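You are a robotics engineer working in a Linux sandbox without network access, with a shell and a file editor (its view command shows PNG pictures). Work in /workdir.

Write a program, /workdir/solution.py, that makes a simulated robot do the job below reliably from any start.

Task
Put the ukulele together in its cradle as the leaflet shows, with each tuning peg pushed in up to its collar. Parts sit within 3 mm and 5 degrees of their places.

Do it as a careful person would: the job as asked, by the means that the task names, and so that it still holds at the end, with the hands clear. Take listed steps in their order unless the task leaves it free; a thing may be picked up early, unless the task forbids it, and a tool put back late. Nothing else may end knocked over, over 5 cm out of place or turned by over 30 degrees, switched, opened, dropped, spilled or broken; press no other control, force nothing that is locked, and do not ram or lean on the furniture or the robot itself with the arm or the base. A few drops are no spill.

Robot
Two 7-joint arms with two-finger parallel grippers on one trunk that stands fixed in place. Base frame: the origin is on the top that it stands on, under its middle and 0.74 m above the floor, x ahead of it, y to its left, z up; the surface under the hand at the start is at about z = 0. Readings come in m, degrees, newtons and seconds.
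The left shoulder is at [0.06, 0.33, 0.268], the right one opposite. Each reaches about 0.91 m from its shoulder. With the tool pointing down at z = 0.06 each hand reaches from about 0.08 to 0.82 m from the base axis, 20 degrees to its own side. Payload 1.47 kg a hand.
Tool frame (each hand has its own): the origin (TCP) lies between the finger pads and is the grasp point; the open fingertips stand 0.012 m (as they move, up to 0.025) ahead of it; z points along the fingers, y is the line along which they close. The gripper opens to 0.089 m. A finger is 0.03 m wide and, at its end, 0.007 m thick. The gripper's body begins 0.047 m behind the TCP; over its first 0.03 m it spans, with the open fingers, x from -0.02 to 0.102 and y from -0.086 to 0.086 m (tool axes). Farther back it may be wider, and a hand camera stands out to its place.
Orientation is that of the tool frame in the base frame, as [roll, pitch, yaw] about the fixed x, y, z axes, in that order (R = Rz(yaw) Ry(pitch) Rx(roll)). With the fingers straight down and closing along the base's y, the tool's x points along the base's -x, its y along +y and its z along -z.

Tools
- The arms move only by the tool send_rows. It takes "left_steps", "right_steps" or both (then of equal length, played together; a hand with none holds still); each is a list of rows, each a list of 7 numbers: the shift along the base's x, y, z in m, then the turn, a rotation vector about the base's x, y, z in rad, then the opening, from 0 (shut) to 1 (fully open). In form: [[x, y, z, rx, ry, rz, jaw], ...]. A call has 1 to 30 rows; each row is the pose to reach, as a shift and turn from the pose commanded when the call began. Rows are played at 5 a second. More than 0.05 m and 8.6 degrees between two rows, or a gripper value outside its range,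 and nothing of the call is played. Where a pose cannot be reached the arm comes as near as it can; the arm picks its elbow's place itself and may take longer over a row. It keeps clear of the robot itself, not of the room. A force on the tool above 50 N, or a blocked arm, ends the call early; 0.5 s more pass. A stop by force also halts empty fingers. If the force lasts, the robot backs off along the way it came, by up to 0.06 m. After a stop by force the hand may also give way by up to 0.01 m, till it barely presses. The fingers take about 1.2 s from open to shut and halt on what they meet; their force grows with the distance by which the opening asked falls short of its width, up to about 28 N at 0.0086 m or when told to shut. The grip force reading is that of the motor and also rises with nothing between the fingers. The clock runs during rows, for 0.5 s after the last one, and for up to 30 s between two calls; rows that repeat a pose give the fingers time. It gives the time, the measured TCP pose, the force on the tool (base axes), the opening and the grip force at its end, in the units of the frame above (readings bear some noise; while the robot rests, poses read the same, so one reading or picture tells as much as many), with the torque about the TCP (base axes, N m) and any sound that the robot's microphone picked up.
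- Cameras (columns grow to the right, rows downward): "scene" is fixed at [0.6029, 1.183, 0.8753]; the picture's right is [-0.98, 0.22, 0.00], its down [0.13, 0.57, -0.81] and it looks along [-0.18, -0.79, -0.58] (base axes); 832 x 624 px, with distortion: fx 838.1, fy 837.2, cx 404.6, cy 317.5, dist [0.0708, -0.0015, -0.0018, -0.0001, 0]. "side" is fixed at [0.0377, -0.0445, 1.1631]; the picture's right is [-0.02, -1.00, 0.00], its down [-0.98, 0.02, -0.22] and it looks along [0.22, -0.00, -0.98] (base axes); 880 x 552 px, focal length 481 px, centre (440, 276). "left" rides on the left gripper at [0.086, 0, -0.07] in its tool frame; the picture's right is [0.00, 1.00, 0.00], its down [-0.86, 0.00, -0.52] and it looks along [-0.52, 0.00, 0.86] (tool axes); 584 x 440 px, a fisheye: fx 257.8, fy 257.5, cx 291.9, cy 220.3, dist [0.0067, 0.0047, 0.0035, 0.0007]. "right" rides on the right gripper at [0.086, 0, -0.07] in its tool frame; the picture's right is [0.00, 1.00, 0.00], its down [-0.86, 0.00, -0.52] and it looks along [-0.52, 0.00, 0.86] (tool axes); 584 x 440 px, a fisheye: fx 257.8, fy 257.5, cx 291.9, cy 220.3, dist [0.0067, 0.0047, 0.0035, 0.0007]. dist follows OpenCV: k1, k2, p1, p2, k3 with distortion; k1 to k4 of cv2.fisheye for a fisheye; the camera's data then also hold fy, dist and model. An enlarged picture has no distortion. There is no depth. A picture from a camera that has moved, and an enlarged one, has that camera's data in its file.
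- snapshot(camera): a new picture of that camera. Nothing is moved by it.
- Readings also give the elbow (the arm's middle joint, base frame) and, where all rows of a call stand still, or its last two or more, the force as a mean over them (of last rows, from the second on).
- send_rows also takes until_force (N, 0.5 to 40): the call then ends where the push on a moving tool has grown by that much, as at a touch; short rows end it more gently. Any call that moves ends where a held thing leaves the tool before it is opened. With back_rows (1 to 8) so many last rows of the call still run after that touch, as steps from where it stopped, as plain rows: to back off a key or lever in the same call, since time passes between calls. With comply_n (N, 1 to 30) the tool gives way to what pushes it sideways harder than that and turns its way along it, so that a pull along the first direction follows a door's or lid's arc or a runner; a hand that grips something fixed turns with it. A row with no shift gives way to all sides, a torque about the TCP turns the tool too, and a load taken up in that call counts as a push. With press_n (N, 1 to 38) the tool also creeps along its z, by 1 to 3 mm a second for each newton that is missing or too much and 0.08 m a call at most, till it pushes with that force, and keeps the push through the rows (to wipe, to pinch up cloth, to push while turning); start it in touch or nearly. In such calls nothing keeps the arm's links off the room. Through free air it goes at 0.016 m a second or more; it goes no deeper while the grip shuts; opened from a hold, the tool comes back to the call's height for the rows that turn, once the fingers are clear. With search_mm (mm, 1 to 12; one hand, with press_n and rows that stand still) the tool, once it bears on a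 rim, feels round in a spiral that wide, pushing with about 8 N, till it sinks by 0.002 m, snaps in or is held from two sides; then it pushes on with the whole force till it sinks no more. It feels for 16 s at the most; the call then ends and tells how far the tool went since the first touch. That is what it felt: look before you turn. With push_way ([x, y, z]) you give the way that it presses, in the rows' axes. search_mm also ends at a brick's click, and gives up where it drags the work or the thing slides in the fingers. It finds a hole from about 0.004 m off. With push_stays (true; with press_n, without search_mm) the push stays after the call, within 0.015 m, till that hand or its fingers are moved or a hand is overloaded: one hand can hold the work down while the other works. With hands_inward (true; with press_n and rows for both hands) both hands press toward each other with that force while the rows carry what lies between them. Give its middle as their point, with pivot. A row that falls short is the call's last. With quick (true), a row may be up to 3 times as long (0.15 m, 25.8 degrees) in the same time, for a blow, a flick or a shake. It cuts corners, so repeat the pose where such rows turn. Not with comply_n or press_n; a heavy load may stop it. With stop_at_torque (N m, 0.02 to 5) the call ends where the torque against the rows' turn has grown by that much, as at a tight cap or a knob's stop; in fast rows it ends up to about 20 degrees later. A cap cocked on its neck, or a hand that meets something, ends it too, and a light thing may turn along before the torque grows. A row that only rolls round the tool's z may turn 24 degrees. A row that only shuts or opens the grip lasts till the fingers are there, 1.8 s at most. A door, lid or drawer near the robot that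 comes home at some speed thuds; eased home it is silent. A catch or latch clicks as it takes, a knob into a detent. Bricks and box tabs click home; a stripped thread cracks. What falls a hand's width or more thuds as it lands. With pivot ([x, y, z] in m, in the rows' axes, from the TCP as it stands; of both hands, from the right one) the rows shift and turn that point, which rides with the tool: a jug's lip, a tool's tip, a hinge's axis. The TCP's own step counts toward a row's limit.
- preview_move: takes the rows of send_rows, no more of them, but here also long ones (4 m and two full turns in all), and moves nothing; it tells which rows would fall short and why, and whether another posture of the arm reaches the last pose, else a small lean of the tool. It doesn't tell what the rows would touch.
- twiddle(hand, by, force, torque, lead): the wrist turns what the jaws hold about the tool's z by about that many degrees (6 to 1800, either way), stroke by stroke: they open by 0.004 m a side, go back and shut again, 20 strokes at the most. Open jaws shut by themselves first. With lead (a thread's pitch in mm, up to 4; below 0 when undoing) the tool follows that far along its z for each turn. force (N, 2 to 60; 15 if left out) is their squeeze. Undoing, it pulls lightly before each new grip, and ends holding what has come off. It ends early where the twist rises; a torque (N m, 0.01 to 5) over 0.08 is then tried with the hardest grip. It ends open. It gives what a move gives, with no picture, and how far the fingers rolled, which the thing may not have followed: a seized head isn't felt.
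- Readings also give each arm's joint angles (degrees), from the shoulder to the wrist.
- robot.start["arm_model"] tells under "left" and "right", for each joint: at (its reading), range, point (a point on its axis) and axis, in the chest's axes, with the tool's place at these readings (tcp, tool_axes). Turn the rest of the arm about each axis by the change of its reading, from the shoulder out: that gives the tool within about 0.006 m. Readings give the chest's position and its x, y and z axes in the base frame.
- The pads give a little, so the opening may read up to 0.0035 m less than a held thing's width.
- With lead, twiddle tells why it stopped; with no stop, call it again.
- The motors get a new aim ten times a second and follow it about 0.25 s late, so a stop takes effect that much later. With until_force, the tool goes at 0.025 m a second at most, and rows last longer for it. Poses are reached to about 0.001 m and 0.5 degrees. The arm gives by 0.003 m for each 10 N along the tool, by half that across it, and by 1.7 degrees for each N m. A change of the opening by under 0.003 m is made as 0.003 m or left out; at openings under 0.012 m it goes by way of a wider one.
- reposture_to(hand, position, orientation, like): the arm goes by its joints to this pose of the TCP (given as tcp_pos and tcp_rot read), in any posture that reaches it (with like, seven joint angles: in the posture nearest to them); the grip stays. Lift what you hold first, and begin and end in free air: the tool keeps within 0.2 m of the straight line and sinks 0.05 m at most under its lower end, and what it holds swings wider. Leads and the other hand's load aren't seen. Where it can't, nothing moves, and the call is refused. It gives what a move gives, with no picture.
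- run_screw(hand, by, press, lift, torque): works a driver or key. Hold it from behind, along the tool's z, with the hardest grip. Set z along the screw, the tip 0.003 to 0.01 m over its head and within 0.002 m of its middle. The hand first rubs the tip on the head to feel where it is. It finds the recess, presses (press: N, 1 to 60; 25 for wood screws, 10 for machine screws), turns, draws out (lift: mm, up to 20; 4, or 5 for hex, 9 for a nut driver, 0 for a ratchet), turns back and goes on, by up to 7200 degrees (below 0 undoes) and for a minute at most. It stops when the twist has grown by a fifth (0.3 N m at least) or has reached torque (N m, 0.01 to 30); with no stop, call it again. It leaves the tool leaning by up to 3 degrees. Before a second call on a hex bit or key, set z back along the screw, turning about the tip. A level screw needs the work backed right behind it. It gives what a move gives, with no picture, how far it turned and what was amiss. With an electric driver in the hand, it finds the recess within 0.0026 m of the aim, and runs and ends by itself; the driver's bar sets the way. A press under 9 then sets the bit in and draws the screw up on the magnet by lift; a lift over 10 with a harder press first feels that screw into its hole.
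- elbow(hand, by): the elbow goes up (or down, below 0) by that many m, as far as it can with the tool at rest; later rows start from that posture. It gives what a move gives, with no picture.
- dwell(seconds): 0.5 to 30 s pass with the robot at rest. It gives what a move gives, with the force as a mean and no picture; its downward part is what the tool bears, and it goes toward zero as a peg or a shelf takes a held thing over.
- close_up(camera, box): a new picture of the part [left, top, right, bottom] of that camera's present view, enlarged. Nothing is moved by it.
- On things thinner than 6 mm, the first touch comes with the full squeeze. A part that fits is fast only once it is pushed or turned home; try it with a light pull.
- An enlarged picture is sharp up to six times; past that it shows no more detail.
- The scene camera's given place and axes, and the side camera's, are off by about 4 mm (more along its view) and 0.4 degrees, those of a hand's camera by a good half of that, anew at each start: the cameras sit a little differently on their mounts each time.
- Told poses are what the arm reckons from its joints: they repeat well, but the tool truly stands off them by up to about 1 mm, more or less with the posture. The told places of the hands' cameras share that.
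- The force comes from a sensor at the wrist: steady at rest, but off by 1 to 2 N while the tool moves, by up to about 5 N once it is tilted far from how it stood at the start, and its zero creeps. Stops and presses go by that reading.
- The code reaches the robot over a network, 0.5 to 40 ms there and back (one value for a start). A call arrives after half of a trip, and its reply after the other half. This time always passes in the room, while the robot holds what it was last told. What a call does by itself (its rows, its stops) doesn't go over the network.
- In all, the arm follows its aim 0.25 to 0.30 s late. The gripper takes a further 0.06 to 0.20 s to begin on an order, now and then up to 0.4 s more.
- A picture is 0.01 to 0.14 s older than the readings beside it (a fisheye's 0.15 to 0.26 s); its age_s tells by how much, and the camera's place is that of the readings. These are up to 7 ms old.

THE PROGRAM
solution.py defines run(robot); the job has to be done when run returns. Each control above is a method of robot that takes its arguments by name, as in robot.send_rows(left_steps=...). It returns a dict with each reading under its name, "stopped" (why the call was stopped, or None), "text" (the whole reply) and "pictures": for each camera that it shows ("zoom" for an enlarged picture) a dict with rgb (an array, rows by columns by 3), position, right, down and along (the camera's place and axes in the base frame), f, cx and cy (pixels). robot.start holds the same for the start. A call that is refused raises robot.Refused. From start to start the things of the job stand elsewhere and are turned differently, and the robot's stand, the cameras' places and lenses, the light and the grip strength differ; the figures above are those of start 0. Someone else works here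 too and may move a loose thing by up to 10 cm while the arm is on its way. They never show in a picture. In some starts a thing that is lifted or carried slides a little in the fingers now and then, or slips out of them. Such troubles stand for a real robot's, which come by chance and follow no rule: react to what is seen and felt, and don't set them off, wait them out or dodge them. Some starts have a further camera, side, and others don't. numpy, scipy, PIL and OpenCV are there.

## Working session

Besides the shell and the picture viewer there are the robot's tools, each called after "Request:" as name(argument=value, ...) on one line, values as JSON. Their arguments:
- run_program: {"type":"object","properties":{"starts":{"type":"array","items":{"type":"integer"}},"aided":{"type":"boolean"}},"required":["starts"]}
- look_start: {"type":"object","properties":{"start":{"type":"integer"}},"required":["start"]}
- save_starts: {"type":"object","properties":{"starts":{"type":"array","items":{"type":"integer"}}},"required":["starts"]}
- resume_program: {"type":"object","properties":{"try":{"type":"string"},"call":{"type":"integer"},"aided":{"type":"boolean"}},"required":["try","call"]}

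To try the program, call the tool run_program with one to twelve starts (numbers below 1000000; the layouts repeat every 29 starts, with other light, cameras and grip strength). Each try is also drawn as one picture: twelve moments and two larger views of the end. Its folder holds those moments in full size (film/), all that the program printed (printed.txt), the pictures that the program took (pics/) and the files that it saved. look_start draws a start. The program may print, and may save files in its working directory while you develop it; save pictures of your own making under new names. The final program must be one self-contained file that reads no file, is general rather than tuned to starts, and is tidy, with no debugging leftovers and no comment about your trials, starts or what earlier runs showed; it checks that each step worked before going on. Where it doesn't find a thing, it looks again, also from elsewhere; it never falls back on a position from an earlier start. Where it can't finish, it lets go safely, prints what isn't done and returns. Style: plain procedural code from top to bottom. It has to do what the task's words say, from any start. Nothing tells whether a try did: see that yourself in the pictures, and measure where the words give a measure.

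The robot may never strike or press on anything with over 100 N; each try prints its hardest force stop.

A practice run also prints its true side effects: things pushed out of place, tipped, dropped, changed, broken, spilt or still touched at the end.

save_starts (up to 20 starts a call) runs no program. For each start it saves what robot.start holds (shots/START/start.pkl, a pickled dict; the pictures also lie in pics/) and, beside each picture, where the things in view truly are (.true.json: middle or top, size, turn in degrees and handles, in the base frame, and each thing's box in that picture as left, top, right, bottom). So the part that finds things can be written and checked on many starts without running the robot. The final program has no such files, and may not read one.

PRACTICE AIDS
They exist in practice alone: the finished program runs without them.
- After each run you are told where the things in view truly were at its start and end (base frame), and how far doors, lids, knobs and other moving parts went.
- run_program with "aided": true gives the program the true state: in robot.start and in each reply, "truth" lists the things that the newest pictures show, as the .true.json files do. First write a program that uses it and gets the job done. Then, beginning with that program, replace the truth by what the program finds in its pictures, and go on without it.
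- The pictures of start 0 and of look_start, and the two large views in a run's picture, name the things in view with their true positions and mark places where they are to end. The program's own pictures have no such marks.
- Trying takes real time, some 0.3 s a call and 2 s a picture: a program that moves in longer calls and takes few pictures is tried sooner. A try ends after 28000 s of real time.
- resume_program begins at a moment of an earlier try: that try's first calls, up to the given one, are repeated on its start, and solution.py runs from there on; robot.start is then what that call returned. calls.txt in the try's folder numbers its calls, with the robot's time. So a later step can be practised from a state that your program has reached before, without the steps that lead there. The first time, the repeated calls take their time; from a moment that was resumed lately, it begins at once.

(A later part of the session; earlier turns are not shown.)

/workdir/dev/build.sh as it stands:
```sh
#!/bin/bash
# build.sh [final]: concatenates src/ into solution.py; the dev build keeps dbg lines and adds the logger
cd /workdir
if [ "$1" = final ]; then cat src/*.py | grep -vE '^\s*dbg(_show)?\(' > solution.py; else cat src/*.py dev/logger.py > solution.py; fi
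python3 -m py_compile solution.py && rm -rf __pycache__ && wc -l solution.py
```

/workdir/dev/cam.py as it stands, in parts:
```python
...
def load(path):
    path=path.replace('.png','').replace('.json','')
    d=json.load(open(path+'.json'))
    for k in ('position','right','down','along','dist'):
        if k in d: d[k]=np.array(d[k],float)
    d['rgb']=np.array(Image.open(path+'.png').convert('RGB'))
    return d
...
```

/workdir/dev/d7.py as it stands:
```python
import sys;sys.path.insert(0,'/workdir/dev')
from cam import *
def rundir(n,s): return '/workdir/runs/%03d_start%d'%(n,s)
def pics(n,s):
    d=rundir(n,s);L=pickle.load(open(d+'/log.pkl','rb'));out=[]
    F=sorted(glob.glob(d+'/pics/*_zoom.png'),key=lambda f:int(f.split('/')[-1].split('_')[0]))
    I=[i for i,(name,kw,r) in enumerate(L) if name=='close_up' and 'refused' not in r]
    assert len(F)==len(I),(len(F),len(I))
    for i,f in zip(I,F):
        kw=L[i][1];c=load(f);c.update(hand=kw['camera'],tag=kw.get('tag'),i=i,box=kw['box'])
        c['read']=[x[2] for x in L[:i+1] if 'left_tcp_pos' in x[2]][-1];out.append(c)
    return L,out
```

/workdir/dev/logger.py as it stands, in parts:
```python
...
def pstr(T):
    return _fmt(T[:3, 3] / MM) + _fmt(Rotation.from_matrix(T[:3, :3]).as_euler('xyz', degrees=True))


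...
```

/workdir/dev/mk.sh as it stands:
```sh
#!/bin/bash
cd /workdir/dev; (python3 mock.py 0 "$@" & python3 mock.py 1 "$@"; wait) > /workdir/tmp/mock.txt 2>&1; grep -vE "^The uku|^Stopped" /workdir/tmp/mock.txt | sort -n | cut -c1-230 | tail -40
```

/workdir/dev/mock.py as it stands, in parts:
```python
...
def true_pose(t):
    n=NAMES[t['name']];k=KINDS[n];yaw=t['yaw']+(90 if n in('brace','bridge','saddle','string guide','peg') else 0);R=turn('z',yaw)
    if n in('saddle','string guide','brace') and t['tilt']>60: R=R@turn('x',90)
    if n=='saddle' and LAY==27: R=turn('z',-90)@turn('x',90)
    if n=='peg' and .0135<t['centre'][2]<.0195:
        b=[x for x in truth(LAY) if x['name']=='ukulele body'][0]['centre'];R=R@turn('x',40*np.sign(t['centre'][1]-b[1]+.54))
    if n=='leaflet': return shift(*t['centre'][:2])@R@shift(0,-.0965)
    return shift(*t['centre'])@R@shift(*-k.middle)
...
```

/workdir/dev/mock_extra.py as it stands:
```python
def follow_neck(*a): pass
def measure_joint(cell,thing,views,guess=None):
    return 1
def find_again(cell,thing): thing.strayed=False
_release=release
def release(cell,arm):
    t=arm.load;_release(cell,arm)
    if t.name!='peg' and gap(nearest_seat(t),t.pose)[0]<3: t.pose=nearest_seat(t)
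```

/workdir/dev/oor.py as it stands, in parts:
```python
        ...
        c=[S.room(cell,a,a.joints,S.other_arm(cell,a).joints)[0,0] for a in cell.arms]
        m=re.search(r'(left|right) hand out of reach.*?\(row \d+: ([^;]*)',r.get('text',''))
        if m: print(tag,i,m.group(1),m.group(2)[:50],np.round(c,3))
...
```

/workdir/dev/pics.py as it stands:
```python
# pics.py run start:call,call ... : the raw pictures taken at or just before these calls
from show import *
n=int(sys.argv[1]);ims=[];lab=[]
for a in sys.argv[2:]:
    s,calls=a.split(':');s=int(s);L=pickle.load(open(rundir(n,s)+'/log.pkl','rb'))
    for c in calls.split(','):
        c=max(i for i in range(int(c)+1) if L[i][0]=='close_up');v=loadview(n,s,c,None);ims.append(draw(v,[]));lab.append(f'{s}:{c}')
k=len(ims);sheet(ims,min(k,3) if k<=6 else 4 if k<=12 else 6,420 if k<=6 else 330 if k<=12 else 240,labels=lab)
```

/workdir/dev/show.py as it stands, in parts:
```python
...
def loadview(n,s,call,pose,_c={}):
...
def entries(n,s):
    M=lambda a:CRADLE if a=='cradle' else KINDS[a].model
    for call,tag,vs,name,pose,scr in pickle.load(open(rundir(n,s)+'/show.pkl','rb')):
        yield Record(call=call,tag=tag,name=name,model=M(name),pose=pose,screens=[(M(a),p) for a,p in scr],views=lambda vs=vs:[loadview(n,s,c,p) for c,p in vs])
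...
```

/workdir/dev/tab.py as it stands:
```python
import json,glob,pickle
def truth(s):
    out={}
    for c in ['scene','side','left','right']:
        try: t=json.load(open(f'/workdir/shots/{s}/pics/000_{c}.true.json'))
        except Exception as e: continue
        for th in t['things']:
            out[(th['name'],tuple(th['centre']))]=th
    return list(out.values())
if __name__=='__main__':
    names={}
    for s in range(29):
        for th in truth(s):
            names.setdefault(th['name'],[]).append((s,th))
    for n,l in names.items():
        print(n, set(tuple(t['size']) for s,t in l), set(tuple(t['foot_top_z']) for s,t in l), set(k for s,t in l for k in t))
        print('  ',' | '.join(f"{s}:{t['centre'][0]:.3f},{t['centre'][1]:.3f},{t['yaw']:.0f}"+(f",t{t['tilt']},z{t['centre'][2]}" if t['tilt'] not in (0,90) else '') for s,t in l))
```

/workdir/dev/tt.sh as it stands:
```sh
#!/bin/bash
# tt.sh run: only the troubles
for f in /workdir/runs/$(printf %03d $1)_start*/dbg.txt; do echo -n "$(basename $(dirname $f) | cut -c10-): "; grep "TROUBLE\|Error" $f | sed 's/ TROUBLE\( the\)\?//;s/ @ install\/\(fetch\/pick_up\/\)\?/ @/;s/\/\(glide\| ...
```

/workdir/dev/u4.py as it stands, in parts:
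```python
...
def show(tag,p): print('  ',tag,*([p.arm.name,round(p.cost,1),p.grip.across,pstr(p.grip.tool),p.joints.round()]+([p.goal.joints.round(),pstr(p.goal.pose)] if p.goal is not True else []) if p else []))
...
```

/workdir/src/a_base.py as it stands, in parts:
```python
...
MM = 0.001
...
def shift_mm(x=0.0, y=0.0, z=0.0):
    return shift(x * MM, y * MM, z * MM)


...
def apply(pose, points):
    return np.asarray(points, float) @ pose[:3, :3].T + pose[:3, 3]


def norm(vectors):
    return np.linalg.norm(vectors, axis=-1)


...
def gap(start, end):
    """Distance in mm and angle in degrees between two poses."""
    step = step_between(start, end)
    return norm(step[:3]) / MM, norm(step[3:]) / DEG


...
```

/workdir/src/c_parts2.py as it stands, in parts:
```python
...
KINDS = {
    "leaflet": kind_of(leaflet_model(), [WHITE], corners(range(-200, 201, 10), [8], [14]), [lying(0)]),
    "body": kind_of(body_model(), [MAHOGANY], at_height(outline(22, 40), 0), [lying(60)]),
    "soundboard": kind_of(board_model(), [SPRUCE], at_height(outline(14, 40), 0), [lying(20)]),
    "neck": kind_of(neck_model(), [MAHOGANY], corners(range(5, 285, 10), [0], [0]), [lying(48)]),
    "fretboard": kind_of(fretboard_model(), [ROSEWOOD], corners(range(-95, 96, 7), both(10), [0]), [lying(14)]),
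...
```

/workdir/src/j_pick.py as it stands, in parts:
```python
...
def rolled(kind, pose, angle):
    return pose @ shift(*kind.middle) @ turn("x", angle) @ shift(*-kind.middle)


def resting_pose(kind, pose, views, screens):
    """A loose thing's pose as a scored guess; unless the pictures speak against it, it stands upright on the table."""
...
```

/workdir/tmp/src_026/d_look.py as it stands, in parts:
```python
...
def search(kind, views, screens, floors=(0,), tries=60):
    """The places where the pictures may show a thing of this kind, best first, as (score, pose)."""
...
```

```bash
cd /workdir/dev; cat replay.sh; head -c 1800 live.py; echo; cat ../runs/02[3-6]_*/dbg.txt | grep TROUBLE | sed 's/.*TROUBLE //;s/ @.*//' | sed -E 's/(left|right) //' | cut -c1-70 | sort | uniq -c | sort -rn | head -40
```

```text
#!/bin/bash
# replay.sh run start a b: solution.py repeats these logged calls and prints true changes
cat > /workdir/solution.py <<F
import pickle,numpy as np
def run(robot):
    L=pickle.load(open('/workdir/runs/$(printf %03d $1)_start$2/log.pkl','rb'));out=[]
    for i in range($3+1,$4+1):
        n,k,r=L[i]
        if n=='close_up' or 'refused' in r: continue
        r=getattr(robot,n)(**k);out.append((i,n,k,{a:b for a,b in r.items() if a!='pictures'}))
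    pickle.dump(out,open('rep.pkl','wb'))
F
# loads the current src into this namespace, with dev helpers
import os;os.environ["OMP_NUM_THREADS"]=os.environ["OPENBLAS_NUM_THREADS"]="1"
import sys,os;sys.path.insert(0,'/workdir/dev')
from d7 import *
for _f in sorted(glob.glob('/workdir/src/*.py')): exec(compile(open(_f).read(),_f,'exec'))
def pstr(T): return str((T[:3,3]/MM).round(2).tolist())+str(Rotation.from_matrix(T[:3,:3]).as_euler('xyz',degrees=True).round(2).tolist())
def dbg(*a): pass
def draw(view,items,gamma=0.65,screens=(),crop=None,S=1):
    im=(255*(np.clip(view.image,0,255)/255.)**gamma).astype(np.uint8);im=cv2.resize(im,None,fx=S,fy=S,interpolation=cv2.INTER_CUBIC)
    allp=[]
    for model,pose in items:
        idx=visible_edges(model,pose,view,[s for s in screens if s[0] is not model])
        if not len(idx): continue
        P,_,off,cl,px=find_edges(model,pose,view,idx,0.5*MM)
        ok=cl*np.exp(-(off/np.maximum(0.4*MM,1.1*px))**2)>0.5
        for (u,v),o in zip((pixels(view,P)+.5)*S-.5,ok):
            cv2.circle(im,(int(round(u)),int(round(v))),1,(0,255,0) if o else (255,0,255),-1);allp.append((u,v))
    if crop and allp:
        a=np.array(allp);c=(a.max(0)+a.min(0))/2;r=int((a.max(0)-a.min(0)).max()/2+crop)
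        im=cv2.getRectSubPix(im,(2*r,2*r),(float(c[0]),float(c[1])))
    return im
cv2.setNumThreads(1)

     19 there is no grip on the saddle
     13 no arm can get at the seat of the peg
     12 the peg is not where it was seen
      9 the rosette is nowhere to be seen
      8 the fingers met something beside the soundboard
      8 no arm can look there
      7 the fingers missed the saddle
      6 there is no grip on the peg
      6 the peg is nowhere to be seen
      6 the peg is not at its seat
      6 the arm did not arrive: None
      4 there is no grip on the rosette
      4 there is no grip on the brace
      4 the string guide is nowhere to be seen
      4 the saddle does not go in
      4 the peg is not home
      4 the headstock cannot be made out
      4 the arm was stopped on its way
      3 the string guide is not where it was seen
      3 the string guide does not sit in the fingers as it should
      3 the soundboard slipped out of the fingers
      3 the saddle is not home
      3 the rosette slipped out of the fingers
      3 the fingers met something beside the string guide
      3 the fingers met something beside the bridge
      3 the brace is not where it was seen
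      3 the arm cannot rise
      2 the peg does not go in
      2 the peg cannot be made out at its seat
      2 the fingers missed the brace
      2 the fingers met something beside the brace
      2 the arm has no clear way
      2 the arm did not arrive: stopped in row 1 (right hand): the arm was blo
      1 there is no grip on the string guide
      1 the string guide is not home
      1 the saddle slipped out of the fingers
      1 the rosette is not at its seat
      1 the rosette does not go in
      1 the peg slipped out of the fingers
      1 the neck slipped out of the fingers
```

```bash
cd /workdir/dev; cat t7.py | head -30; cat > sv.py <<'EOF'
# sv.py half: the survey's search for the bars, on logged sweeps, old result against new
from t7 import *
import show,re
R=sorted(glob.glob('/workdir/runs/02[346]_start*/show.pkl'))[int(sys.argv[1])::2]
for f in R:
    n,s=map(int,re.search(r'(\d+)_start(\d+)',f).groups());D=open(f[:-8]+'dbg.txt').read()
    L=pickle.load(open(f[:-8]+'log.pkl','rb'));I=[i for i,(a,k,r) in enumerate(L) if a=='close_up'][:9];M={}
    for h,a,b in re.findall(r'calibrated (\w+) \S+ \[(.*?)\]\[(.*?)\]',D):
        M[h]=shift_mm(*map(float,a.split()));M[h][:3,:3]=Rotation.from_euler('xyz',list(map(float,b.split())),degrees=True).as_matrix()
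    E=list(show.entries(n,s));e=[e for e in E if e.tag=='locate']
    if not e: continue
    V=[show.loadview(n,s,i,None) for i in I]
    for v,i in zip(V,I): v.pose=v.pose@M[L[i][1]['camera']]
    out=[];names=list(KINDS)
    for name in 'brace','saddle','string guide':
        K=KINDS[name];later=[KINDS[x].model for x in names[names.index(name):]]
        scr=[x for x in e[0].screens+[(e[0].model,e[0].pose)] if not any(x[0] is m for m in later)]
        old=eval(re.search(r'found %s (.*)'%name,D)[1]);F=[x for x in search(K,V,scr) if x[1][0,3]>0]
        d=[norm(apply(p,K.middle)/MM-old[0][1]) for _,p in F]
        out.append(f"{name[:3]} {old[0][0]}/{old[1][0] if len(old)>1 else 0} -> {max([c for (c,_),x in zip(F,d) if x<12],default=0):.2f}/{max([c for (c,_),x in zip(F,d) if x>=12],default=0):.2f}")
    print(s,s%29,' | '.join(out),flush=True)
EOF
time (python3 sv.py 0 & python3 sv.py 1; wait)
```

```text
from live import *
STARTS=(29,30,35,37,38,39,41,43,45,47,49,54)
NAMES={'spruce brace':'brace','ukulele neck':'neck','spruce soundboard':'soundboard','rosette ring':'rosette','ukulele bridge':'bridge','fretboard':'fretboard','white saddle':'saddle','black string guide':'string guide','tuning peg':'peg','ukulele body':'body','leaflet':'leaflet'}
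def Tof(c):
    T=np.eye(4);R=np.stack([c['right'],c['down'],c['along']],1);T[:3,:3]=Rotation.from_matrix(R).as_matrix();T[:3,3]=c['position'];return T
def mk(c,X=np.eye(4)):
    im=cv2.GaussianBlur(c['rgb'].astype(np.float32),(0,0),0.7)
    v=Record(told=Tof(c),pose=Tof(c)@X,f=c['f'],centre=np.array([c['cx']-.5,c['cy']-.5]),image=im,grain=4.0,screens=[],fields={},open=np.ones(im.shape[:2],np.float32),hand=c['hand'],arm=sys.intern(c['hand']),tag=c['tag'],i=c['i'])
    if c['tag'] in ('wide','calib'): v.table=table_tint(im)
    return v
def data(s):
    L,P=pics(7,s);tr=L[0][2]['truth'];T={}
    for t in tr: T.setdefault(NAMES[t['name']],[]).append(t)
    b=T['body'][0]['centre'];T['rack']=[dict(centre=[b[0]+.035,b[1]-.54,.011],tilt=0)]
    return [mk(c) for c in P],T
if __name__=='__main__':
  import time
  for s in STARTS[int(sys.argv[1])::2]:
    V,T=data(s);W=[v for v in V if v.tag=='wide'];out=[];t0=time.time()
    for n,k in KINDS.items():
        C=sorted([c for v in W for lie in k.lies for c in sightings(k,lie,v)],key=lambda c:-c[0])
        d=np.array([[norm(apply(p,k.middle)[:2]-t['centre'][:2]) for t in T[n]] for m,p in C]);M=np.array([m for m,p in C]);lim=.008+k.size*.08
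        good=min(M[d[:,j]<lim].max(initial=0) for j in range(d.shape[1]));bad=M[d.min(1)>lim]
        out.append(f"{n[:5]} {good:.2f}/{bad.max(initial=0):.2f}"+(f"#{(bad>good).sum()}" if (bad>good).any() else ''))
    print(s,int(time.time()-t0),' '.join(out),flush=True)
117 1 bra 0.78/0.41 -> 0.77/0.45 | sad 0.79/0.43 -> 0.85/0.48 | str 0.45/0.36 -> 0.42/0.39
116 0 bra 0.8/0.7 -> 0.82/0.71 | sad 0.63/0.41 -> 0.64/0.45 | str 0.54/0.33 -> 0.52/0.21
118 2 bra 0.81/0.39 -> 0.76/0.41 | sad 0.78/0.42 -> 0.71/0.42 | str 0.73/0.25 -> 0.48/0.33
120 4 bra 0.84/0.45 -> 0.84/0.45 | sad 0.58/0.42 -> 0.53/0.40 | str 0.48/0.23 -> 0.51/0.27
124 8 bra 0.81/0.46 -> 0.82/0.49 | sad 0.71/0.43 -> 0.73/0.41 | str 0.46/0.26 -> 0.44/0.40
125 9 bra 0.77/0.48 -> 0.75/0.42 | sad 0.83/0.4 -> 0.64/0.40 | str 0.29/0.28 -> 0.36/0.27
128 12 bra 0.86/0.58 -> 0.86/0.56 | sad 0.79/0.43 -> 0.79/0.44 | str 0.52/0.29 -> 0.54/0.34
129 13 bra 0.86/0.57 -> 0.85/0.56 | sad 0.58/0.41 -> 0.59/0.45 | str 0.44/0.37 -> 0.49/0.36
131 15 bra 0.83/0.45 -> 0.82/0.48 | sad 0.76/0.42 -> 0.76/0.40 | str 0.53/0.44 -> 0.54/0.42
143 27 bra 0.78/0.45 -> 0.74/0.35 | sad 0.69/0.42 -> 0.87/0.42 | str 0.58/0.27 -> 0.57/0.19
150 5 bra 0.79/0.37 -> 0.77/0.42 | sad 0.58/0.42 -> 0.60/0.40 | str 0.58/0.36 -> 0.55/0.29
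154 9 bra 0.78/0.48 -> 0.76/0.42 | sad 0.92/0.39 -> 0.65/0.34 | str 0.42/0.35 -> 0.46/0.26
159 14 bra 0.76/0.59 -> 0.78/0.56 | sad 0.72/0.42 -> 0.61/0.38 | str 0.63/0.27 -> 0.48/0.24
165 20 bra 0.82/0.47 -> 0.81/0.46 | sad 0.69/0.41 -> 0.64/0.45 | str 0.48/0.31 -> 0.53/0.30
167 22 bra 0.82/0.5 -> 0.80/0.44 | sad 0.74/0.43 -> 0.78/0.45 | str 0.6/0.24 -> 0.59/0.33
170 25 bra 0.77/0.37 -> 0.74/0.41 | sad 0.74/0.44 -> 0.75/0.40 | str 0.54/0.31 -> 0.52/0.27
171 26 bra 0.77/0.59 -> 0.76/0.57 | sad 0.7/0.39 -> 0.71/0.43 | str 0.49/0.26 -> 0.51/0.27
172 27 bra 0.77/0.35 -> 0.74/0.31 | sad 0.73/0.43 -> 0.88/0.33 | str 0.53/0.25 -> 0.50/0.27
175 1 bra 0.81/0.38 -> 0.79/0.46 | sad 0.81/0.44 -> 0.87/0.47 | str 0.42/0.32 -> 0.45/0.34
178 4 bra 0.86/0.34 -> 0.84/0.30 | sad 0.63/0.4 -> 0.59/0.37 | str 0.54/0.42 -> 0.55/0.33
179 5 bra 0.78/0.47 -> 0.77/0.35 | sad 0.38/0.28 -> 0.00/0.57 | str 0.63/0.3 -> 0.56/0.33
180 6 bra 0.79/0.55 -> 0.78/0.55 | sad 0.56/0.41 -> 0.64/0.38 | str 0.55/0.35 -> 0.55/0.46
190 16 bra 0.75/0.53 -> 0.74/0.55 | sad 0.62/0.43 -> 0.61/0.44 | str 0.3/0.24 -> 0.00/0.35
194 20 bra 0.82/0.46 -> 0.82/0.46 | sad 0.7/0.43 -> 0.70/0.47 | str 0.41/0.3 -> 0.43/0.29
196 22 bra 0.79/0.5 -> 0.77/0.43 | sad 0.81/0.43 -> 0.80/0.47 | str 0.55/0.31 -> 0.54/0.35
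201 27 bra 0.77/0.44 -> 0.73/0.35 | sad 0.88/0.44 -> 0.90/0.34 | str 0.58/0.37 -> 0.59/0.33
real	5m18.031s
user	10m16.965s
sys	0m2.320s
```

```bash
cd /workdir/dev; cat > u17.py <<'EOF'
from t7 import *
import show,re,time
R=sorted(glob.glob('/workdir/runs/02[346]_start*/show.pkl'))[int(sys.argv[1])::2]
for f in R:
    n,s=map(int,re.search(r'(\d+)_start(\d+)',f).groups());seen=set()
    for e in show.entries(n,s):
        if e.tag=='locate' and e.name in('brace','saddle','string guide','rosette'):
            K=KINDS[e.name];key=e.name,*np.round(apply(e.pose,K.middle)*50),abs(e.pose[2,2])>.95
            if key in seen or (n<26 and key[-1]): continue
            seen.add(key);V=e.views();t=time.time();r=resting_pose(K,e.pose,V,e.screens);t=time.time()-t
            d=norm(apply(r.pose-e.pose,K.middle))/MM
            if not key[-1] or d>.6 or r.score<.6 or r.pose[2,2]<.95:
                r2=resting_pose(K,rolled(K,e.pose,180),V,e.screens)
                print(s,s%29,e.call,e.name[:3],pstr(e.pose).split(']')[1],'->',round(r.score,2),round(d,1),pstr(r.pose).split(']')[1],'agree' if gap(r.pose,r2.pose)[1]<8 else ('DIFF',round(r2.score,2),pstr(r2.pose)),f'{t:.0f}s',flush=True)
EOF
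time (python3 u17.py 0 & python3 u17.py 1; wait)
```

```text
118 2 1015 ros [-9.49, 17.7, -106.08 -> 0.89 0.0 [-9.62, 17.63, -106.54 agree 1s
131 15 461 sad [-115.84, -9.49, 92.5 -> 0.71 5.8 [79.77, -0.97, 88.83 agree 2s
117 1 384 sad [90.0, -0.0, 63.52 -> 0.76 0.1 [-90.0, -0.0, 63.54 agree 3s
131 15 472 sad [-107.21, -6.54, 91.21 -> 0.87 1.6 [-108.93, -1.99, 89.26 agree 1s
117 1 411 sad [90.01, 0.0, -119.77 -> 0.92 0.2 [-90.0, 0.01, -119.77 agree 3s
117 1 473 sad [90.0, 0.01, -119.36 -> 0.9 0.2 [-90.02, 0.01, -119.31 agree 4s
120 4 1138 ros [11.65, 14.91, 107.54 -> 0.94 0.0 [11.66, 14.91, 107.57 agree 1s
150 5 506 bra [89.99, -0.01, 89.75 -> 0.46 8.6 [-0.07, 0.03, 89.78 agree 7s
125 9 530 str [90.0, 0.0, 90.17 -> 0.43 0.5 [90.0, -0.0, 90.17 agree 4s
175 1 474 sad [90.0, -0.0, 63.27 -> 0.81 0.3 [-90.0, 0.0, 63.33 agree 3s
143 27 410 sad [90.0, -0.0, 88.05 -> 0.89 0.0 [90.0, -0.0, 88.05 agree 2s
154 9 239 str [1.07, 20.94, 2.8 -> 0.84 0.4 [1.2, 21.02, 2.87 agree 1s
190 16 293 str [4.67, 26.5, 11.18 -> 0.83 0.9 [5.73, 25.26, 11.44 agree 3s
165 20 533 str [90.04, 0.0, -0.32 -> 0.41 0.8 [90.04, 0.01, -0.3 agree 5s
172 27 435 sad [90.0, 0.01, 87.68 -> 0.91 0.2 [90.0, 0.01, 87.85 agree 3s
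196 22 603 str [0.0, 0.0, 138.87 -> 0.79 1.2 [0.0, -0.01, 138.81 agree 1s
172 27 473 sad [89.99, -0.01, 87.03 -> 0.85 0.5 [90.01, -0.0, 86.9 agree 3s
172 27 496 sad [90.0, 0.01, -89.91 -> 0.89 0.1 [-90.02, 0.0, -89.92 agree 2s
180 6 286 bra [98.9, -2.18, 130.5 -> 0.08 12.7 [-15.96, -0.74, 137.56 agree 2s
194 20 1561 str [88.58, 1.04, -179.7 -> 0.82 0.3 [88.59, 0.88, -179.64 agree 1s
201 27 469 sad [90.01, -0.0, 87.98 -> 0.93 0.2 [90.03, 0.0, 87.98 agree 3s
201 27 488 sad [90.01, 0.0, 88.07 -> 0.92 0.4 [90.02, 0.01, 88.06 agree 3s
real	1m39.262s
user	2m32.954s
sys	0m0.555s
```

```bash
cd /workdir/dev; sed -i "s/    if n=='saddle' and LAY==27: R=turn('z',-90)@turn('x',90)/    if n=='saddle' and LAY in (1,27): R=turn('z',88)@turn('x',90) if LAY==27 else turn('z',63.3)@turn('x',-90)/" mock.py; cat >> mock_extra.py <<'EOF'
def best_fit(g,*a):
    f=sys._getframe(1).f_locals;p=f['part'];k=len(g)//2
    if p.name=='string guide' and not hasattr(p,'walked'): p.walked=True;k+=2
    return g[k]
EOF
timeout 570 ./mk.sh 1 27 6 16
```

```text
1 145s 836 bra:l6 ros:l*s2 nec:l2 sou:l5 ros:l2 bri:r3 sad:r*e5 sad:l*s11 sad:l5 str:r*e16 str:l4 fre:r4 peg:r*e8 peg:l8 /r9 peg:l*e7 peg:l8 /r8 peg:r10 /l5 peg:r*s7 peg:r5
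6 171s 796 bra:l4 nec:l2 sou:l*e6 sou:l2 ros:r1 bri:r8 sad:r7 str:l5 fre:r4 peg:l*e7 peg:l9 /r9 peg:r*e8 peg:l9 /r8 peg:r*s6 peg:l5 /r6 peg:l*e8 peg:r6
16 145s 758 bra:l7 ros:l*s4 str:r*s4 nec:l2 sou:l*e6 sou:l2 ros:r2 bri:l5 sad:r4 str:r5 fre:r3 peg:l2 peg:r9 /l9 peg:r9 /l7 peg:r*e5 peg:r4
27 162s 790 bra:l5 ros:l*s3 nec:l2 sou:l4 ros:l2 bri:r3 sad:r*e9 sad:r*e3 sad:l*s11 sad:r4 str:l5 fre:r3 peg:l5 peg:r9 /l9 peg:r9 /l7 peg:l*e7 peg:l5
```

```bash
cd /workdir; tail -qn1 runs/026_*/dbg.txt; dev/build.sh; cp -r src tmp/src_027; df -h /workdir | tail -1; du -sh runs
```

```text
[858] real 1907.49 cpu 387.53 MB 558
[1393] real 4164.75 cpu 540.76 MB 546
[1178] real 3255.02 cpu 394.7 MB 553
[590] real 1193.82 cpu 221.04 MB 551
[1309] real 3736.6 cpu 535.9 MB 551
[2215] real 4964.39 cpu 745.13 MB 546
[710] real 1671.77 cpu 365.75 MB 546
[919] real 2025.37 cpu 500.04 MB 553
2346 solution.py
/dev/vda        252G  6.5G   75G   8% /
4.9G	runs
```

Request:
run_program(starts=[204,208,209,223,225,230,211,217], aided=true)

```text
start 204: the program ran to its end; ended at 2282 s after 1418 calls; force stops 0; side effects: none; picture: runs/027_start204/film.png
truly, at the start (base frame, m): spruce brace middle [0.12, -0.221, 0.008], turned -90.0 degrees; ukulele neck middle [0.425, -0.147, 0.03], turned -90.0 degrees; spruce soundboard middle [0.327, 0.442, 0.02], turned -2.0 degrees; rosette ring middle [0.287, -0.27, 0.006], turned -9.0 degrees; ukulele bridge middle [0.429, -0.336, 0.005], turned -97.0 degrees; fretboard middle [0.43, 0.159, 0.017], turned -90.0 degrees; white saddle middle [0.149, 0.122, 0.002], turned -71.0 degrees; black string guide middle [0.161, -0.364, 0.008], turned -43.0 degrees; tuning peg middle [0.266, -0.382, 0.02], turned -87.0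 degrees; tuning peg middle [0.344, -0.382, 0.02], turned -90.0 degrees; tuning peg middle [0.264, -0.438, 0.02], turned -90.0 degrees; tuning peg middle [0.344, -0.438, 0.02], turned -90.0 degrees; leaflet middle [0.601, -0.002, 0.133], turned -94.0 degrees; ukulele body middle [0.27, 0.13, 0.034], turned -90.0 degrees
truly, at the end (base frame, m): spruce brace middle [0.27, 0.151, 0.052], turned -90.0 degrees; ukulele neck middle [0.27, -0.126, 0.044], turned -90.0 degrees; spruce soundboard middle [0.27, 0.132, 0.062], turned -90.0 degrees; rosette ring middle [0.27, 0.086, 0.061], turned -94.0 degrees; ukulele bridge middle [0.27, 0.184, 0.068], turned -91.0 degrees; fretboard middle [0.27, -0.06, 0.066], turned -90.0 degrees; white saddle middle [0.27, 0.183, 0.074], turned -91.0 degrees; black string guide middle [0.27, -0.165, 0.065], turned 90.0 degrees; tuning peg middle [0.298, -0.251, 0.048], turned 90.0 degrees; tuning peg middle [0.298, -0.206, 0.048], turned 90.0 degrees; tuning peg middle [0.24, -0.25, 0.048], turned -90.0 degrees; tuning peg middle [0.241, -0.206, 0.048], turned -90.0 degrees
The ukulele is assembled.

start 208: the program ran to its end; ended at 1862 s after 1078 calls; force stops 0; side effects: none; picture: runs/027_start208/film.png
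truly, at the start (base frame, m): spruce brace middle [0.173, -0.293, 0.008], turned -6.0 degrees; ukulele neck middle [0.479, -0.209, 0.025], turned -90.0 degrees; spruce soundboard middle [0.405, 0.465, 0.022], turned 160.0 degrees; rosette ring middle [0.302, -0.219, 0.006], turned 175.0 degrees; ukulele bridge middle [0.464, 0.034, 0.005], turned -69.0 degrees; fretboard middle [0.48, 0.209, 0.017], turned -90.0 degrees; white saddle middle [0.113, 0.107, 0.008], turned -42.0 degrees; black string guide middle [0.143, 0.051, 0.008], turned -64.0 degrees; tuning peg middle [0.314, -0.332, 0.02], turned -90.0 degrees; tuning peg middle [0.394, -0.332, 0.02], turned -90.0 degrees; tuning peg middle [0.322, -0.388, 0.02], turned -94.0 degrees; tuning peg middle [0.394, -0.388, 0.02], turned -90.0 degrees; leaflet middle [0.646, -0.024, 0.133], turned -88.0 degrees; ukulele body middle [0.32, 0.18, 0.034], turned -90.0 degrees
truly, at the end (base frame, m): spruce brace middle [0.32, 0.201, 0.052], turned -90.0 degrees; ukulele neck middle [0.269, -0.07, 0.025], turned -81.0 degrees; spruce soundboard middle [0.405, 0.465, 0.022], turned 160.0 degrees; rosette ring middle [0.16, -0.121, 0.006], turned -29.0 degrees; ukulele bridge middle [0.464, 0.034, 0.005], turned -69.0 degrees; fretboard middle [0.48, 0.209, 0.017], turned -90.0 degrees; white saddle middle [0.113, 0.107, 0.008], turned -42.0 degrees; black string guide middle [0.143, 0.051, 0.008], turned -64.0 degrees; tuning peg middle [0.314, -0.332, 0.02], turned -90.0 degrees; tuning peg middle [0.394, -0.332, 0.02], turned -90.0 degrees; tuning peg middle [0.322, -0.388, 0.02], turned -94.0 degrees; tuning peg middle [0.394, -0.388, 0.02], turned -90.0 degrees
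Stopped, because the neck is nowhere to be seen. Not fitted: neck, soundboard, rosette, bridge, saddle, string guide, fretboard, peg, peg, peg, peg

start 209: the program ran to its end; ended at 2308 s after 1362 calls; force stops 0; side effects: none; picture: runs/027_start209/film.png
truly, at the start (base frame, m): spruce brace middle [0.32, -0.221, 0.008], turned 47.0 degrees; ukulele neck middle [0.425, -0.147, 0.03], turned -90.0 degrees; spruce soundboard middle [0.3, 0.442, 0.02], turned 16.0 degrees; rosette ring middle [0.53, -0.354, 0.006], turned 14.0 degrees; ukulele bridge middle [0.02, -0.096, 0.005], turned 177.0 degrees; fretboard middle [0.43, 0.159, 0.017], turned -90.0 degrees; white saddle middle [0.105, 0.115, 0.008], turned 177.0 degrees; black string guide middle [0.016, -0.201, 0.008], turned -75.0 degrees; tuning peg middle [0.264, -0.382, 0.02], turned -90.0 degrees; tuning peg middle [0.342, -0.382, 0.02], turned -92.0 degrees; tuning peg middle [0.264, -0.438, 0.02], turned -90.0 degrees; tuning peg middle [0.342, -0.426, 0.015], turned -83.0 degrees; leaflet middle [0.596, 0.024, 0.133], turned -85.0 degrees; ukulele body middle [0.27, 0.13, 0.034], turned -90.0 degrees
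truly, at the end (base frame, m): spruce brace middle [0.269, 0.152, 0.052], turned -90.0 degrees; ukulele neck middle [0.269, -0.125, 0.044], turned -90.0 degrees; spruce soundboard middle [0.269, 0.132, 0.062], turned -90.0 degrees; rosette ring middle [0.269, 0.087, 0.061], turned 86.0 degrees; ukulele bridge middle [0.269, 0.183, 0.068], turned -90.0 degrees; fretboard middle [0.269, -0.059, 0.066], turned -90.0 degrees; white saddle middle [0.269, 0.184, 0.074], turned -90.0 degrees; black string guide middle [0.27, -0.165, 0.065], turned -90.0 degrees; tuning peg middle [0.298, -0.205, 0.048], turned 90.0 degrees; tuning peg middle [0.241, -0.205, 0.048], turned -90.0 degrees; tuning peg middle [0.241, -0.251, 0.048], turned -90.0 degrees; tuning peg middle [0.298, -0.25, 0.048], turned 90.0 degrees
The ukulele is assembled.

start 223: the program ran to its end; ended at 1853 s after 1105 calls; force stops 0; side effects: none; picture: runs/027_start223/film.png
truly, at the start (base frame, m): spruce brace middle [0.295, -0.19, 0.008], turned 71.0 degrees; ukulele neck middle [0.245, -0.036, 0.019], turned 175.0 degrees; spruce soundboard middle [0.37, 0.416, 0.022], turned 28.0 degrees; rosette ring middle [0.49, -0.372, 0.006], turned 100.0 degrees; ukulele bridge middle [0.451, -0.042, 0.005], turned -124.0 degrees; fretboard middle [0.43, 0.159, 0.017], turned -90.0 degrees; white saddle middle [0.3, -0.293, 0.008], turned -3.0 degrees; black string guide middle [0.011, -0.088, 0.008], turned 118.0 degrees; tuning peg middle [0.264, -0.382, 0.02], turned -90.0 degrees; tuning peg middle [0.347, -0.402, 0.011], turned -90.0 degrees; tuning peg middle [0.264, -0.438, 0.02], turned -90.0 degrees; tuning peg middle [0.344, -0.438, 0.02], turned -90.0 degrees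; leaflet middle [0.613, -0.002, 0.133], turned -90.0 degrees; ukulele body middle [0.27, 0.13, 0.034], turned -90.0 degrees
truly, at the end (base frame, m): spruce brace middle [0.27, 0.151, 0.052], turned 90.0 degrees; ukulele neck middle [0.27, -0.126, 0.044], turned -90.0 degrees; spruce soundboard middle [0.27, 0.132, 0.062], turned -90.0 degrees; rosette ring middle [0.27, 0.087, 0.061], turned -63.0 degrees; ukulele bridge middle [0.271, 0.184, 0.068], turned 90.0 degrees; fretboard middle [0.393, 0.085, 0.003], turned -90.0 degrees; white saddle middle [0.27, 0.185, 0.074], turned -90.0 degrees; black string guide middle [0.27, -0.166, 0.065], turned -90.0 degrees; tuning peg middle [0.264, -0.382, 0.02], turned -90.0 degrees; tuning peg middle [0.347, -0.402, 0.011], turned -90.0 degrees; tuning peg middle [0.264, -0.438, 0.02], turned -90.0 degrees; tuning peg middle [0.344, -0.438, 0.02], turned -90.0 degrees
Stopped, because there is no grip on the fretboard. Not fitted: fretboard, peg, peg, peg, peg

start 225: the program ran to its end; ended at 2420 s after 1430 calls; force stops 0; side effects: none; picture: runs/027_start225/film.png
truly, at the start (base frame, m): spruce brace middle [0.238, -0.255, 0.008], turned 14.0 degrees; ukulele neck middle [0.425, -0.147, 0.03], turned -90.0 degrees; spruce soundboard middle [0.348, 0.468, 0.018], turned -14.0 degrees; rosette ring middle [0.304, -0.557, 0.006], turned -16.0 degrees; ukulele bridge middle [0.322, -0.176, 0.005], turned 104.0 degrees; fretboard middle [0.43, 0.159, 0.017], turned -90.0 degrees; white saddle middle [0.272, -0.06, 0.016], turned -149.0 degrees; black string guide middle [0.11, -0.25, 0.008], turned 49.0 degrees; tuning peg middle [0.27, -0.383, 0.02], turned -86.0 degrees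; tuning peg middle [0.344, -0.382, 0.02], turned -90.0 degrees; tuning peg middle [0.271, -0.424, 0.012], turned -94.0 degrees; tuning peg middle [0.337, -0.421, 0.011], turned -87.0 degrees; leaflet middle [0.592, 0.055, 0.133], turned -90.0 degrees; ukulele body middle [0.27, 0.13, 0.034], turned -90.0 degrees
truly, at the end (base frame, m): spruce brace middle [0.27, 0.151, 0.052], turned -89.0 degrees; ukulele neck middle [0.271, -0.127, 0.044], turned -90.0 degrees; spruce soundboard middle [0.27, 0.131, 0.062], turned -89.0 degrees; rosette ring middle [0.27, 0.086, 0.061], turned -140.0 degrees; ukulele bridge middle [0.269, 0.183, 0.068], turned 91.0 degrees; fretboard middle [0.271, -0.061, 0.066], turned -90.0 degrees; white saddle middle [0.27, 0.183, 0.074], turned -89.0 degrees; black string guide middle [0.272, -0.166, 0.065], turned -90.0 degrees; tuning peg middle [0.242, -0.252, 0.048], turned -90.0 degrees; tuning peg middle [0.242, -0.207, 0.048], turned -90.0 degrees; tuning peg middle [0.3, -0.207, 0.048], turned 90.0 degrees; tuning peg middle [0.3, -0.252, 0.048], turned 90.0 degrees
The ukulele is assembled.

start 230: the program ran to its end; ended at 2395 s after 1429 calls; force stops 0; side effects: none; picture: runs/027_start230/film.png
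truly, at the start (base frame, m): spruce brace middle [0.024, -0.16, 0.008], turned -173.0 degrees; ukulele neck middle [0.475, -0.097, 0.03], turned -90.0 degrees; spruce soundboard middle [0.375, 0.475, 0.022], turned 73.0 degrees; rosette ring middle [0.353, -0.23, 0.006], turned -1.0 degrees; ukulele bridge middle [0.406, -0.037, 0.005], turned 12.0 degrees; fretboard middle [0.48, 0.209, 0.017], turned -90.0 degrees; white saddle middle [0.367, 0.012, 0.002], turned 166.0 degrees; black string guide middle [0.153, 0.019, 0.008], turned -23.0 degrees; tuning peg middle [0.321, -0.346, 0.012], turned -92.0 degrees; tuning peg middle [0.394, -0.332, 0.02], turned -90.0 degrees; tuning peg middle [0.314, -0.388, 0.02], turned -90.0 degrees; tuning peg middle [0.394, -0.388, 0.02], turned -90.0 degrees; leaflet middle [0.62, 0.049, 0.133], turned -90.0 degrees; ukulele body middle [0.32, 0.18, 0.034], turned -90.0 degrees
truly, at the end (base frame, m): spruce brace middle [0.319, 0.2, 0.052], turned 90.0 degrees; ukulele neck middle [0.32, -0.077, 0.044], turned -90.0 degrees; spruce soundboard middle [0.319, 0.18, 0.062], turned -90.0 degrees; rosette ring middle [0.319, 0.135, 0.061], turned -10.0 degrees; ukulele bridge middle [0.319, 0.233, 0.068], turned 91.0 degrees; fretboard middle [0.422, 0.127, 0.011], turned -97.0 degrees; white saddle middle [0.319, 0.233, 0.074], turned 91.0 degrees; black string guide middle [0.32, -0.116, 0.065], turned -90.0 degrees; tuning peg middle [0.321, -0.346, 0.012], turned -92.0 degrees; tuning peg middle [0.394, -0.332, 0.02], turned -90.0 degrees; tuning peg middle [0.314, -0.388, 0.02], turned -90.0 degrees; tuning peg middle [0.394, -0.388, 0.02], turned -90.0 degrees
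solution.py:1720: UserWarning: Gimbal lock detected. Setting third angle to zero since it is not possible to uniquely determine all angles.
  plan = choose_grip(cell, thing, seating, aside)
Stopped, because the fretboard is nowhere to be seen. Not fitted: fretboard, peg, peg, peg, peg

start 211: the program ran to its end; ended at 2251 s after 1351 calls; force stops 0; side effects: none; picture: runs/027_start211/film.png
truly, at the start (base frame, m): spruce brace middle [0.228, -0.271, 0.008], turned -90.0 degrees; ukulele neck middle [0.425, -0.147, 0.03], turned -90.0 degrees; spruce soundboard middle [0.274, 0.448, 0.02], turned 116.0 degrees; rosette ring middle [0.072, -0.181, 0.006], turned 130.0 degrees; ukulele bridge middle [0.325, -0.206, 0.005], turned 98.0 degrees; fretboard middle [0.428, 0.151, 0.017], turned -89.0 degrees; white saddle middle [0.218, -0.135, 0.008], turned 126.0 degrees; black string guide middle [0.263, -0.031, 0.016], turned -162.0 degrees; tuning peg middle [0.264, -0.382, 0.02], turned -90.0 degrees; tuning peg middle [0.344, -0.382, 0.02], turned -90.0 degrees; tuning peg middle [0.264, -0.438, 0.02], turned -90.0 degrees; tuning peg middle [0.338, -0.426, 0.015], turned -90.0 degrees; leaflet middle [0.607, 0.073, 0.133], turned -88.0 degrees; ukulele body middle [0.27, 0.13, 0.034], turned -90.0 degrees
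truly, at the end (base frame, m): spruce brace middle [0.27, 0.151, 0.052], turned 90.0 degrees; ukulele neck middle [0.267, -0.125, 0.044], turned -91.0 degrees; spruce soundboard middle [0.269, 0.132, 0.062], turned -90.0 degrees; rosette ring middle [0.269, 0.087, 0.061], turned -5.0 degrees; ukulele bridge middle [0.27, 0.184, 0.068], turned 90.0 degrees; fretboard middle [0.268, -0.059, 0.066], turned -91.0 degrees; white saddle middle [0.27, 0.184, 0.074], turned -90.0 degrees; black string guide middle [0.266, -0.164, 0.065], turned -90.0 degrees; tuning peg middle [0.295, -0.206, 0.048], turned 90.0 degrees; tuning peg middle [0.237, -0.25, 0.048], turned -91.0 degrees; tuning peg middle [0.238, -0.205, 0.048], turned -91.0 degrees; tuning peg middle [0.295, -0.25, 0.048], turned 90.0 degrees
The ukulele is assembled.

start 217: the program ran to its end; ended at 2755 s after 1621 calls; force stops 0; side effects: none; picture: runs/027_start217/film.png
truly, at the start (base frame, m): spruce brace middle [0.13, -0.103, 0.008], turned -40.0 degrees; ukulele neck middle [0.475, -0.097, 0.03], turned -90.0 degrees; spruce soundboard middle [0.327, 0.538, 0.017], turned 139.0 degrees; rosette ring middle [0.195, -0.287, 0.006], turned 117.0 degrees; ukulele bridge middle [0.394, -0.187, 0.005], turned -169.0 degrees; fretboard middle [0.48, 0.209, 0.017], turned -90.0 degrees; white saddle middle [0.206, 0.102, 0.012], turned -69.0 degrees; black string guide middle [0.16, 0.019, 0.008], turned 58.0 degrees; tuning peg middle [0.314, -0.332, 0.02], turned -90.0 degrees; tuning peg middle [0.394, -0.332, 0.02], turned -90.0 degrees; tuning peg middle [0.314, -0.388, 0.02], turned -90.0 degrees; tuning peg middle [0.386, -0.372, 0.011], turned -91.0 degrees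; leaflet middle [0.65, -0.016, 0.133], turned -94.0 degrees; ukulele body middle [0.32, 0.18, 0.034], turned -90.0 degrees
truly, at the end (base frame, m): spruce brace middle [0.32, 0.202, 0.052], turned -90.0 degrees; ukulele neck middle [0.32, -0.075, 0.044], turned -90.0 degrees; spruce soundboard middle [0.32, 0.182, 0.062], turned -90.0 degrees; rosette ring middle [0.32, 0.137, 0.061], turned -62.0 degrees; ukulele bridge middle [0.32, 0.234, 0.068], turned -90.0 degrees; fretboard middle [0.32, -0.009, 0.066], turned -90.0 degrees; white saddle middle [0.32, 0.234, 0.074], turned -90.0 degrees; black string guide middle [0.321, -0.115, 0.065], turned 90.0 degrees; tuning peg middle [0.291, -0.155, 0.048], turned -90.0 degrees; tuning peg middle [0.291, -0.2, 0.048], turned -90.0 degrees; tuning peg middle [0.349, -0.155, 0.048], turned 90.0 degrees; tuning peg middle [0.349, -0.2, 0.048], turned 90.0 degrees
The ukulele is assembled.
```

```bash
cd /workdir/dev; ./tt.sh 27 | cut -c1-170
```

```text
bash: ./tt.sh: Permission denied
```

```bash
cd /workdir/dev; chmod +x *.sh; ./tt.sh 27 | cut -c1-700; cat d.sh
```

```text
204: 
208: [201] brace slipped out of the fingers @install/bring_to_seat/step_aside/travel/fly/swing;[325] neck slipped out of the fingers @install/bring_to_seat/step_aside/travel/fly/swing;[462] neck is not where it was seen @install/fetch/pick_up/inspect/locate;5x[592] neck is nowhere to be seen @install/find_again;
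209: 
211: [646] right arm cannot reach @install/fetch/set_down/travel;
217: [208] brace slipped out of the fingers @install/bring_to_seat/step_aside/travel/fly/swing;2x[240] brace slipped out of the fingers @install/fetch/pick_up/hand_over/travel/fly;[327] fingers missed the brace @install/fetch/pick_up/hand_over/grasp/close_on;[350] brace is not where it was seen @install/fetch/pick_up/inspect/locate;[684] saddle is not home @install;[778] fretboard slipped out of the fingers @install/bring_to_seat/step_aside/travel/fly;[1051] no grip brings the peg to its seat @install/fetch;
223: [208] fingers missed the brace @install/fetch/pick_up/grasp/close_on;[222] brace is not where it was seen @install/fetch/pick_up/inspect/locate;2x[459] fingers met something beside the bridge @install/fetch/pick_up/grasp/close_on;[577] left arm has no clear way @install/fetch/pick_up/inspect/step_aside/travel/fly/route;[646] fretboard slipped out of the fingers @install/bring_to_seat/step_aside/travel/fly/swing;6x[673]re is no grip on the fretboard @install/fetch/pick_up;
225: 
230: [377] rosette slipped out of the fingers @install/bring_to_seat/step_aside/travel/fly;[860] fretboard slipped out of the fingers @install/bring_to_seat/step_aside/travel/fly/swing;[999] fretboard is not where it was seen @install/fetch/pick_up/inspect/locate;5x[1079] fretboard is nowhere to be seen @install/find_again;
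#!/bin/bash
# d.sh run start a b: dbg lines of these calls
awk -v a=$3 -v b=$4 '{n=substr($1,2)+0; if(n>=a&&n<=b) print substr($0,1,190)}' /workdir/runs/$(printf %03d $1)_start$2/dbg.txt
```

```bash
cd /workdir/dev; ./d.sh 27 208 322 600 | grep -v SAYS | cut -c1-170 | head -32; echo; ./d.sh 27 230 855 1085 | grep -v resting| cut -c1-170 | head -30; cat slips.py; python3 pics.py 27 208:335,340,345 223:655,659,663 230:870,874,878
```

```text
[323] held 0.87 [0.18 -0.62 0.2 -0.07 0.28 0.05]
[325] TROUBLE the neck slipped out of the fingers @ install/install/bring_to_seat/step_aside/travel/fly/swing/take_readings
[342] still there? 0.13 [9.59 18.81]
[342] found neck [(0.4, [265.0, -70.0, 24.0]), (0.28, [256.0, -75.0, 42.0]), (0.24, [282.0, -70.0, 29.0])]
[354] resting [0.47 0.26]
[354] closer 0.47 0.41 [249.82 63.67 46.07][-11.97 3.03 -80.78]
[366] resting [0.29 0.25]
[366] closer 0.25 0.22 [235.71 62.94 40.52][-0.03 -0.11 -77.51]
[378] resting [0.51 0.27]
[378] closer 0.51 0.44 [250.36 63.62 45.98][-12.13 2.74 -80.86]
[390] resting [0.25]
[390] closer 0.25 0.22 [242.25 72.83 63.75][12.02 5.56 -80.07]
[428] found neck [(0.45, [270.0, -70.0, 25.0]), (0.34, [267.0, -61.0, 40.0])]
[442] resting [0.49 0.26]
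[442] closer 0.49 0.42 [250.43 63.45 46.04][-12.2 2.9 -80.89]
[454] resting [0.49 0.25]
[454] closer 0.49 0.43 [249.92 63.55 45.96][-12.01 2.69 -80.79]
[454] plan neck left True 7.18 3.59 39.47 48.47 [105.0 0.0 13.9][180.0 0.0 -0.0] [48.0 14.0 9.0 131.0 11.0 43.0 -32.0]
[462] resting [0.45 0.25]
[462] locate neck 0.25 [244.1 63.4 42.98][-0.0 0.0 -80.1] moved [5.1 11.84]
[462] TROUBLE the neck is not where it was seen @ install/install/fetch/pick_up/inspect/locate/miss
[480] still there? 0.49 [2.03 0.61]
[480] found neck [(0.32, [258.0, -65.0, 41.0]), (0.32, [266.0, -70.0, 25.0]), (0.24, [275.0, -56.0, 39.0])]
[492] resting [0.47 0.22]
[492] closer 0.47 0.29 [249.03 63.51 46.77][-12.18 3.31 -80.56]
[504] resting [0.47 0.24]
[504] closer 0.47 0.3 [250.31 63.28 46.01][-12.03 2.85 -80.83]
[516] resting [0.3 0.26]
[516] closer 0.26 0.13 [243.07 68.01 40.16][-0.02 0.1 -79.3]
[528] resting [0.46 0.2]
[528] closer 0.46 0.29 [251.14 63.75 45.99][-12.39 2.7 -81.06]
[566] found neck [(0.36, [268.0, -71.0, 25.0]), (0.22, [278.0, -65.0, 40.0]), (0.06, [318.0, 84.0, 97.0])]

[856] grasped 41.3 40.7 [-0.6 0.0 0.5]
[858] held 0.71 [-0.07 -0.45 0.29 0.34 -0.03 -0.02]
[860] SAYS heard: thud
[860] SAYS stopped (right hand): the held thing left the tool
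[860] TROUBLE the fretboard slipped out of the fingers @ install/install/bring_to_seat/step_aside/travel/fly/swing/take_readings
[875] still there? 0.11 [4.38 5.47]
[875] found fretboard [(0.34, [422.0, 126.0, 11.0]), (0.21, [420.0, 107.0, 9.0]), (0.21, [425.0, 154.0, 7.0])]
[889] closer 0.42 0.36 [422.63 126.27 13.31][-13.11 -1.64 -97.11]
[901] closer 0.12 0.11 [419.92 106.4 5.52][-0.0 0.01 -96.52]
[913] closer 0.16 0.14 [423.63 137.75 7.68][-0.02 -0.07 -96.97]
[925] closer 0.08 0.07 [418.83 86.15 5.13][-0.0 -0.0 -95.31]
[963] found fretboard [(0.26, [423.0, 127.0, 11.0]), (0.17, [422.0, 107.0, 15.0])]
[977] closer 0.43 0.38 [422.62 126.11 13.17][-13.11 -1.56 -97.12]
[989] closer 0.21 0.19 [422.14 126.34 7.51][-0.04 -0.07 -96.82]
[989] plan fretboard right True 5.55 1.36 40.7 49.7 [0.0 0.0 20.4][180.0 0.0 180.0] [47.0 42.0 2.0 89.0 9.0 58.0 -40.0]
[999] locate fretboard 0.34 [421.34 126.34 12.93][-12.12 -1.63 -96.92] moved [1.96 0.27]
[999] TROUBLE the fretboard is not where it was seen @ install/install/fetch/pick_up/inspect/locate/miss
[1015] still there? 0.43 [0.45 1.58]
[1015] found fretboard [(0.25, [422.0, 126.0, 9.0]), (0.13, [435.0, 156.0, 13.0])]
[1027] closer 0.42 0.27 [422.81 126.33 13.13][-13.08 -1.54 -97.12]
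[1065] found fretboard [(0.18, [423.0, 126.0, 12.0])]
[1079] closer 0.42 0.28 [422.78 126.22 13.12][-13.15 -1.52 -97.11]
[1079] TROUBLE the fretboard is nowhere to be seen @ install/install/find_again
import pickle,glob,re,numpy as np
for f in sorted(glob.glob('/workdir/runs/0*_start*/dbg.txt')):
    d=f[:-8];D=open(f).read().split('\n');L=None;g=0;h='left'
    for n,l in enumerate(D):
        m=re.match(r'\[(\d+)\] (\w+) (.*)',l)
        if not m: continue
        i=int(m[1])
        if m[2]=='grasped': g=i
        if m[2]=='plan': h='left' if ' left ' in l else 'right'
        if 'slipped out' in l and m[2]=='TROUBLE':
            L=L or pickle.load(open(d+'/log.pkl','rb'))
            p=lambda j:(np.array(next(L[k][2][h+'_tcp_pos'] for k in range(j,0,-1) if h+'_tcp_pos' in L[k][2]))*1e3).round().astype(int).tolist()
            nx=next((x for x in D[n:] if re.search('\] (locate|found)',x)),'')
            nl=next((x for x in D[n:] if re.search('\] (locate)',x)),'')
            print(d.split('/')[-1],m[3].split(' slipped')[0][4:],'+%d'%(i-g),L[i][0][:4],p(i-1),p(i),'|',re.sub(r'\.\d+','',nl.split('locate')[-1].split('moved')[0]))
```

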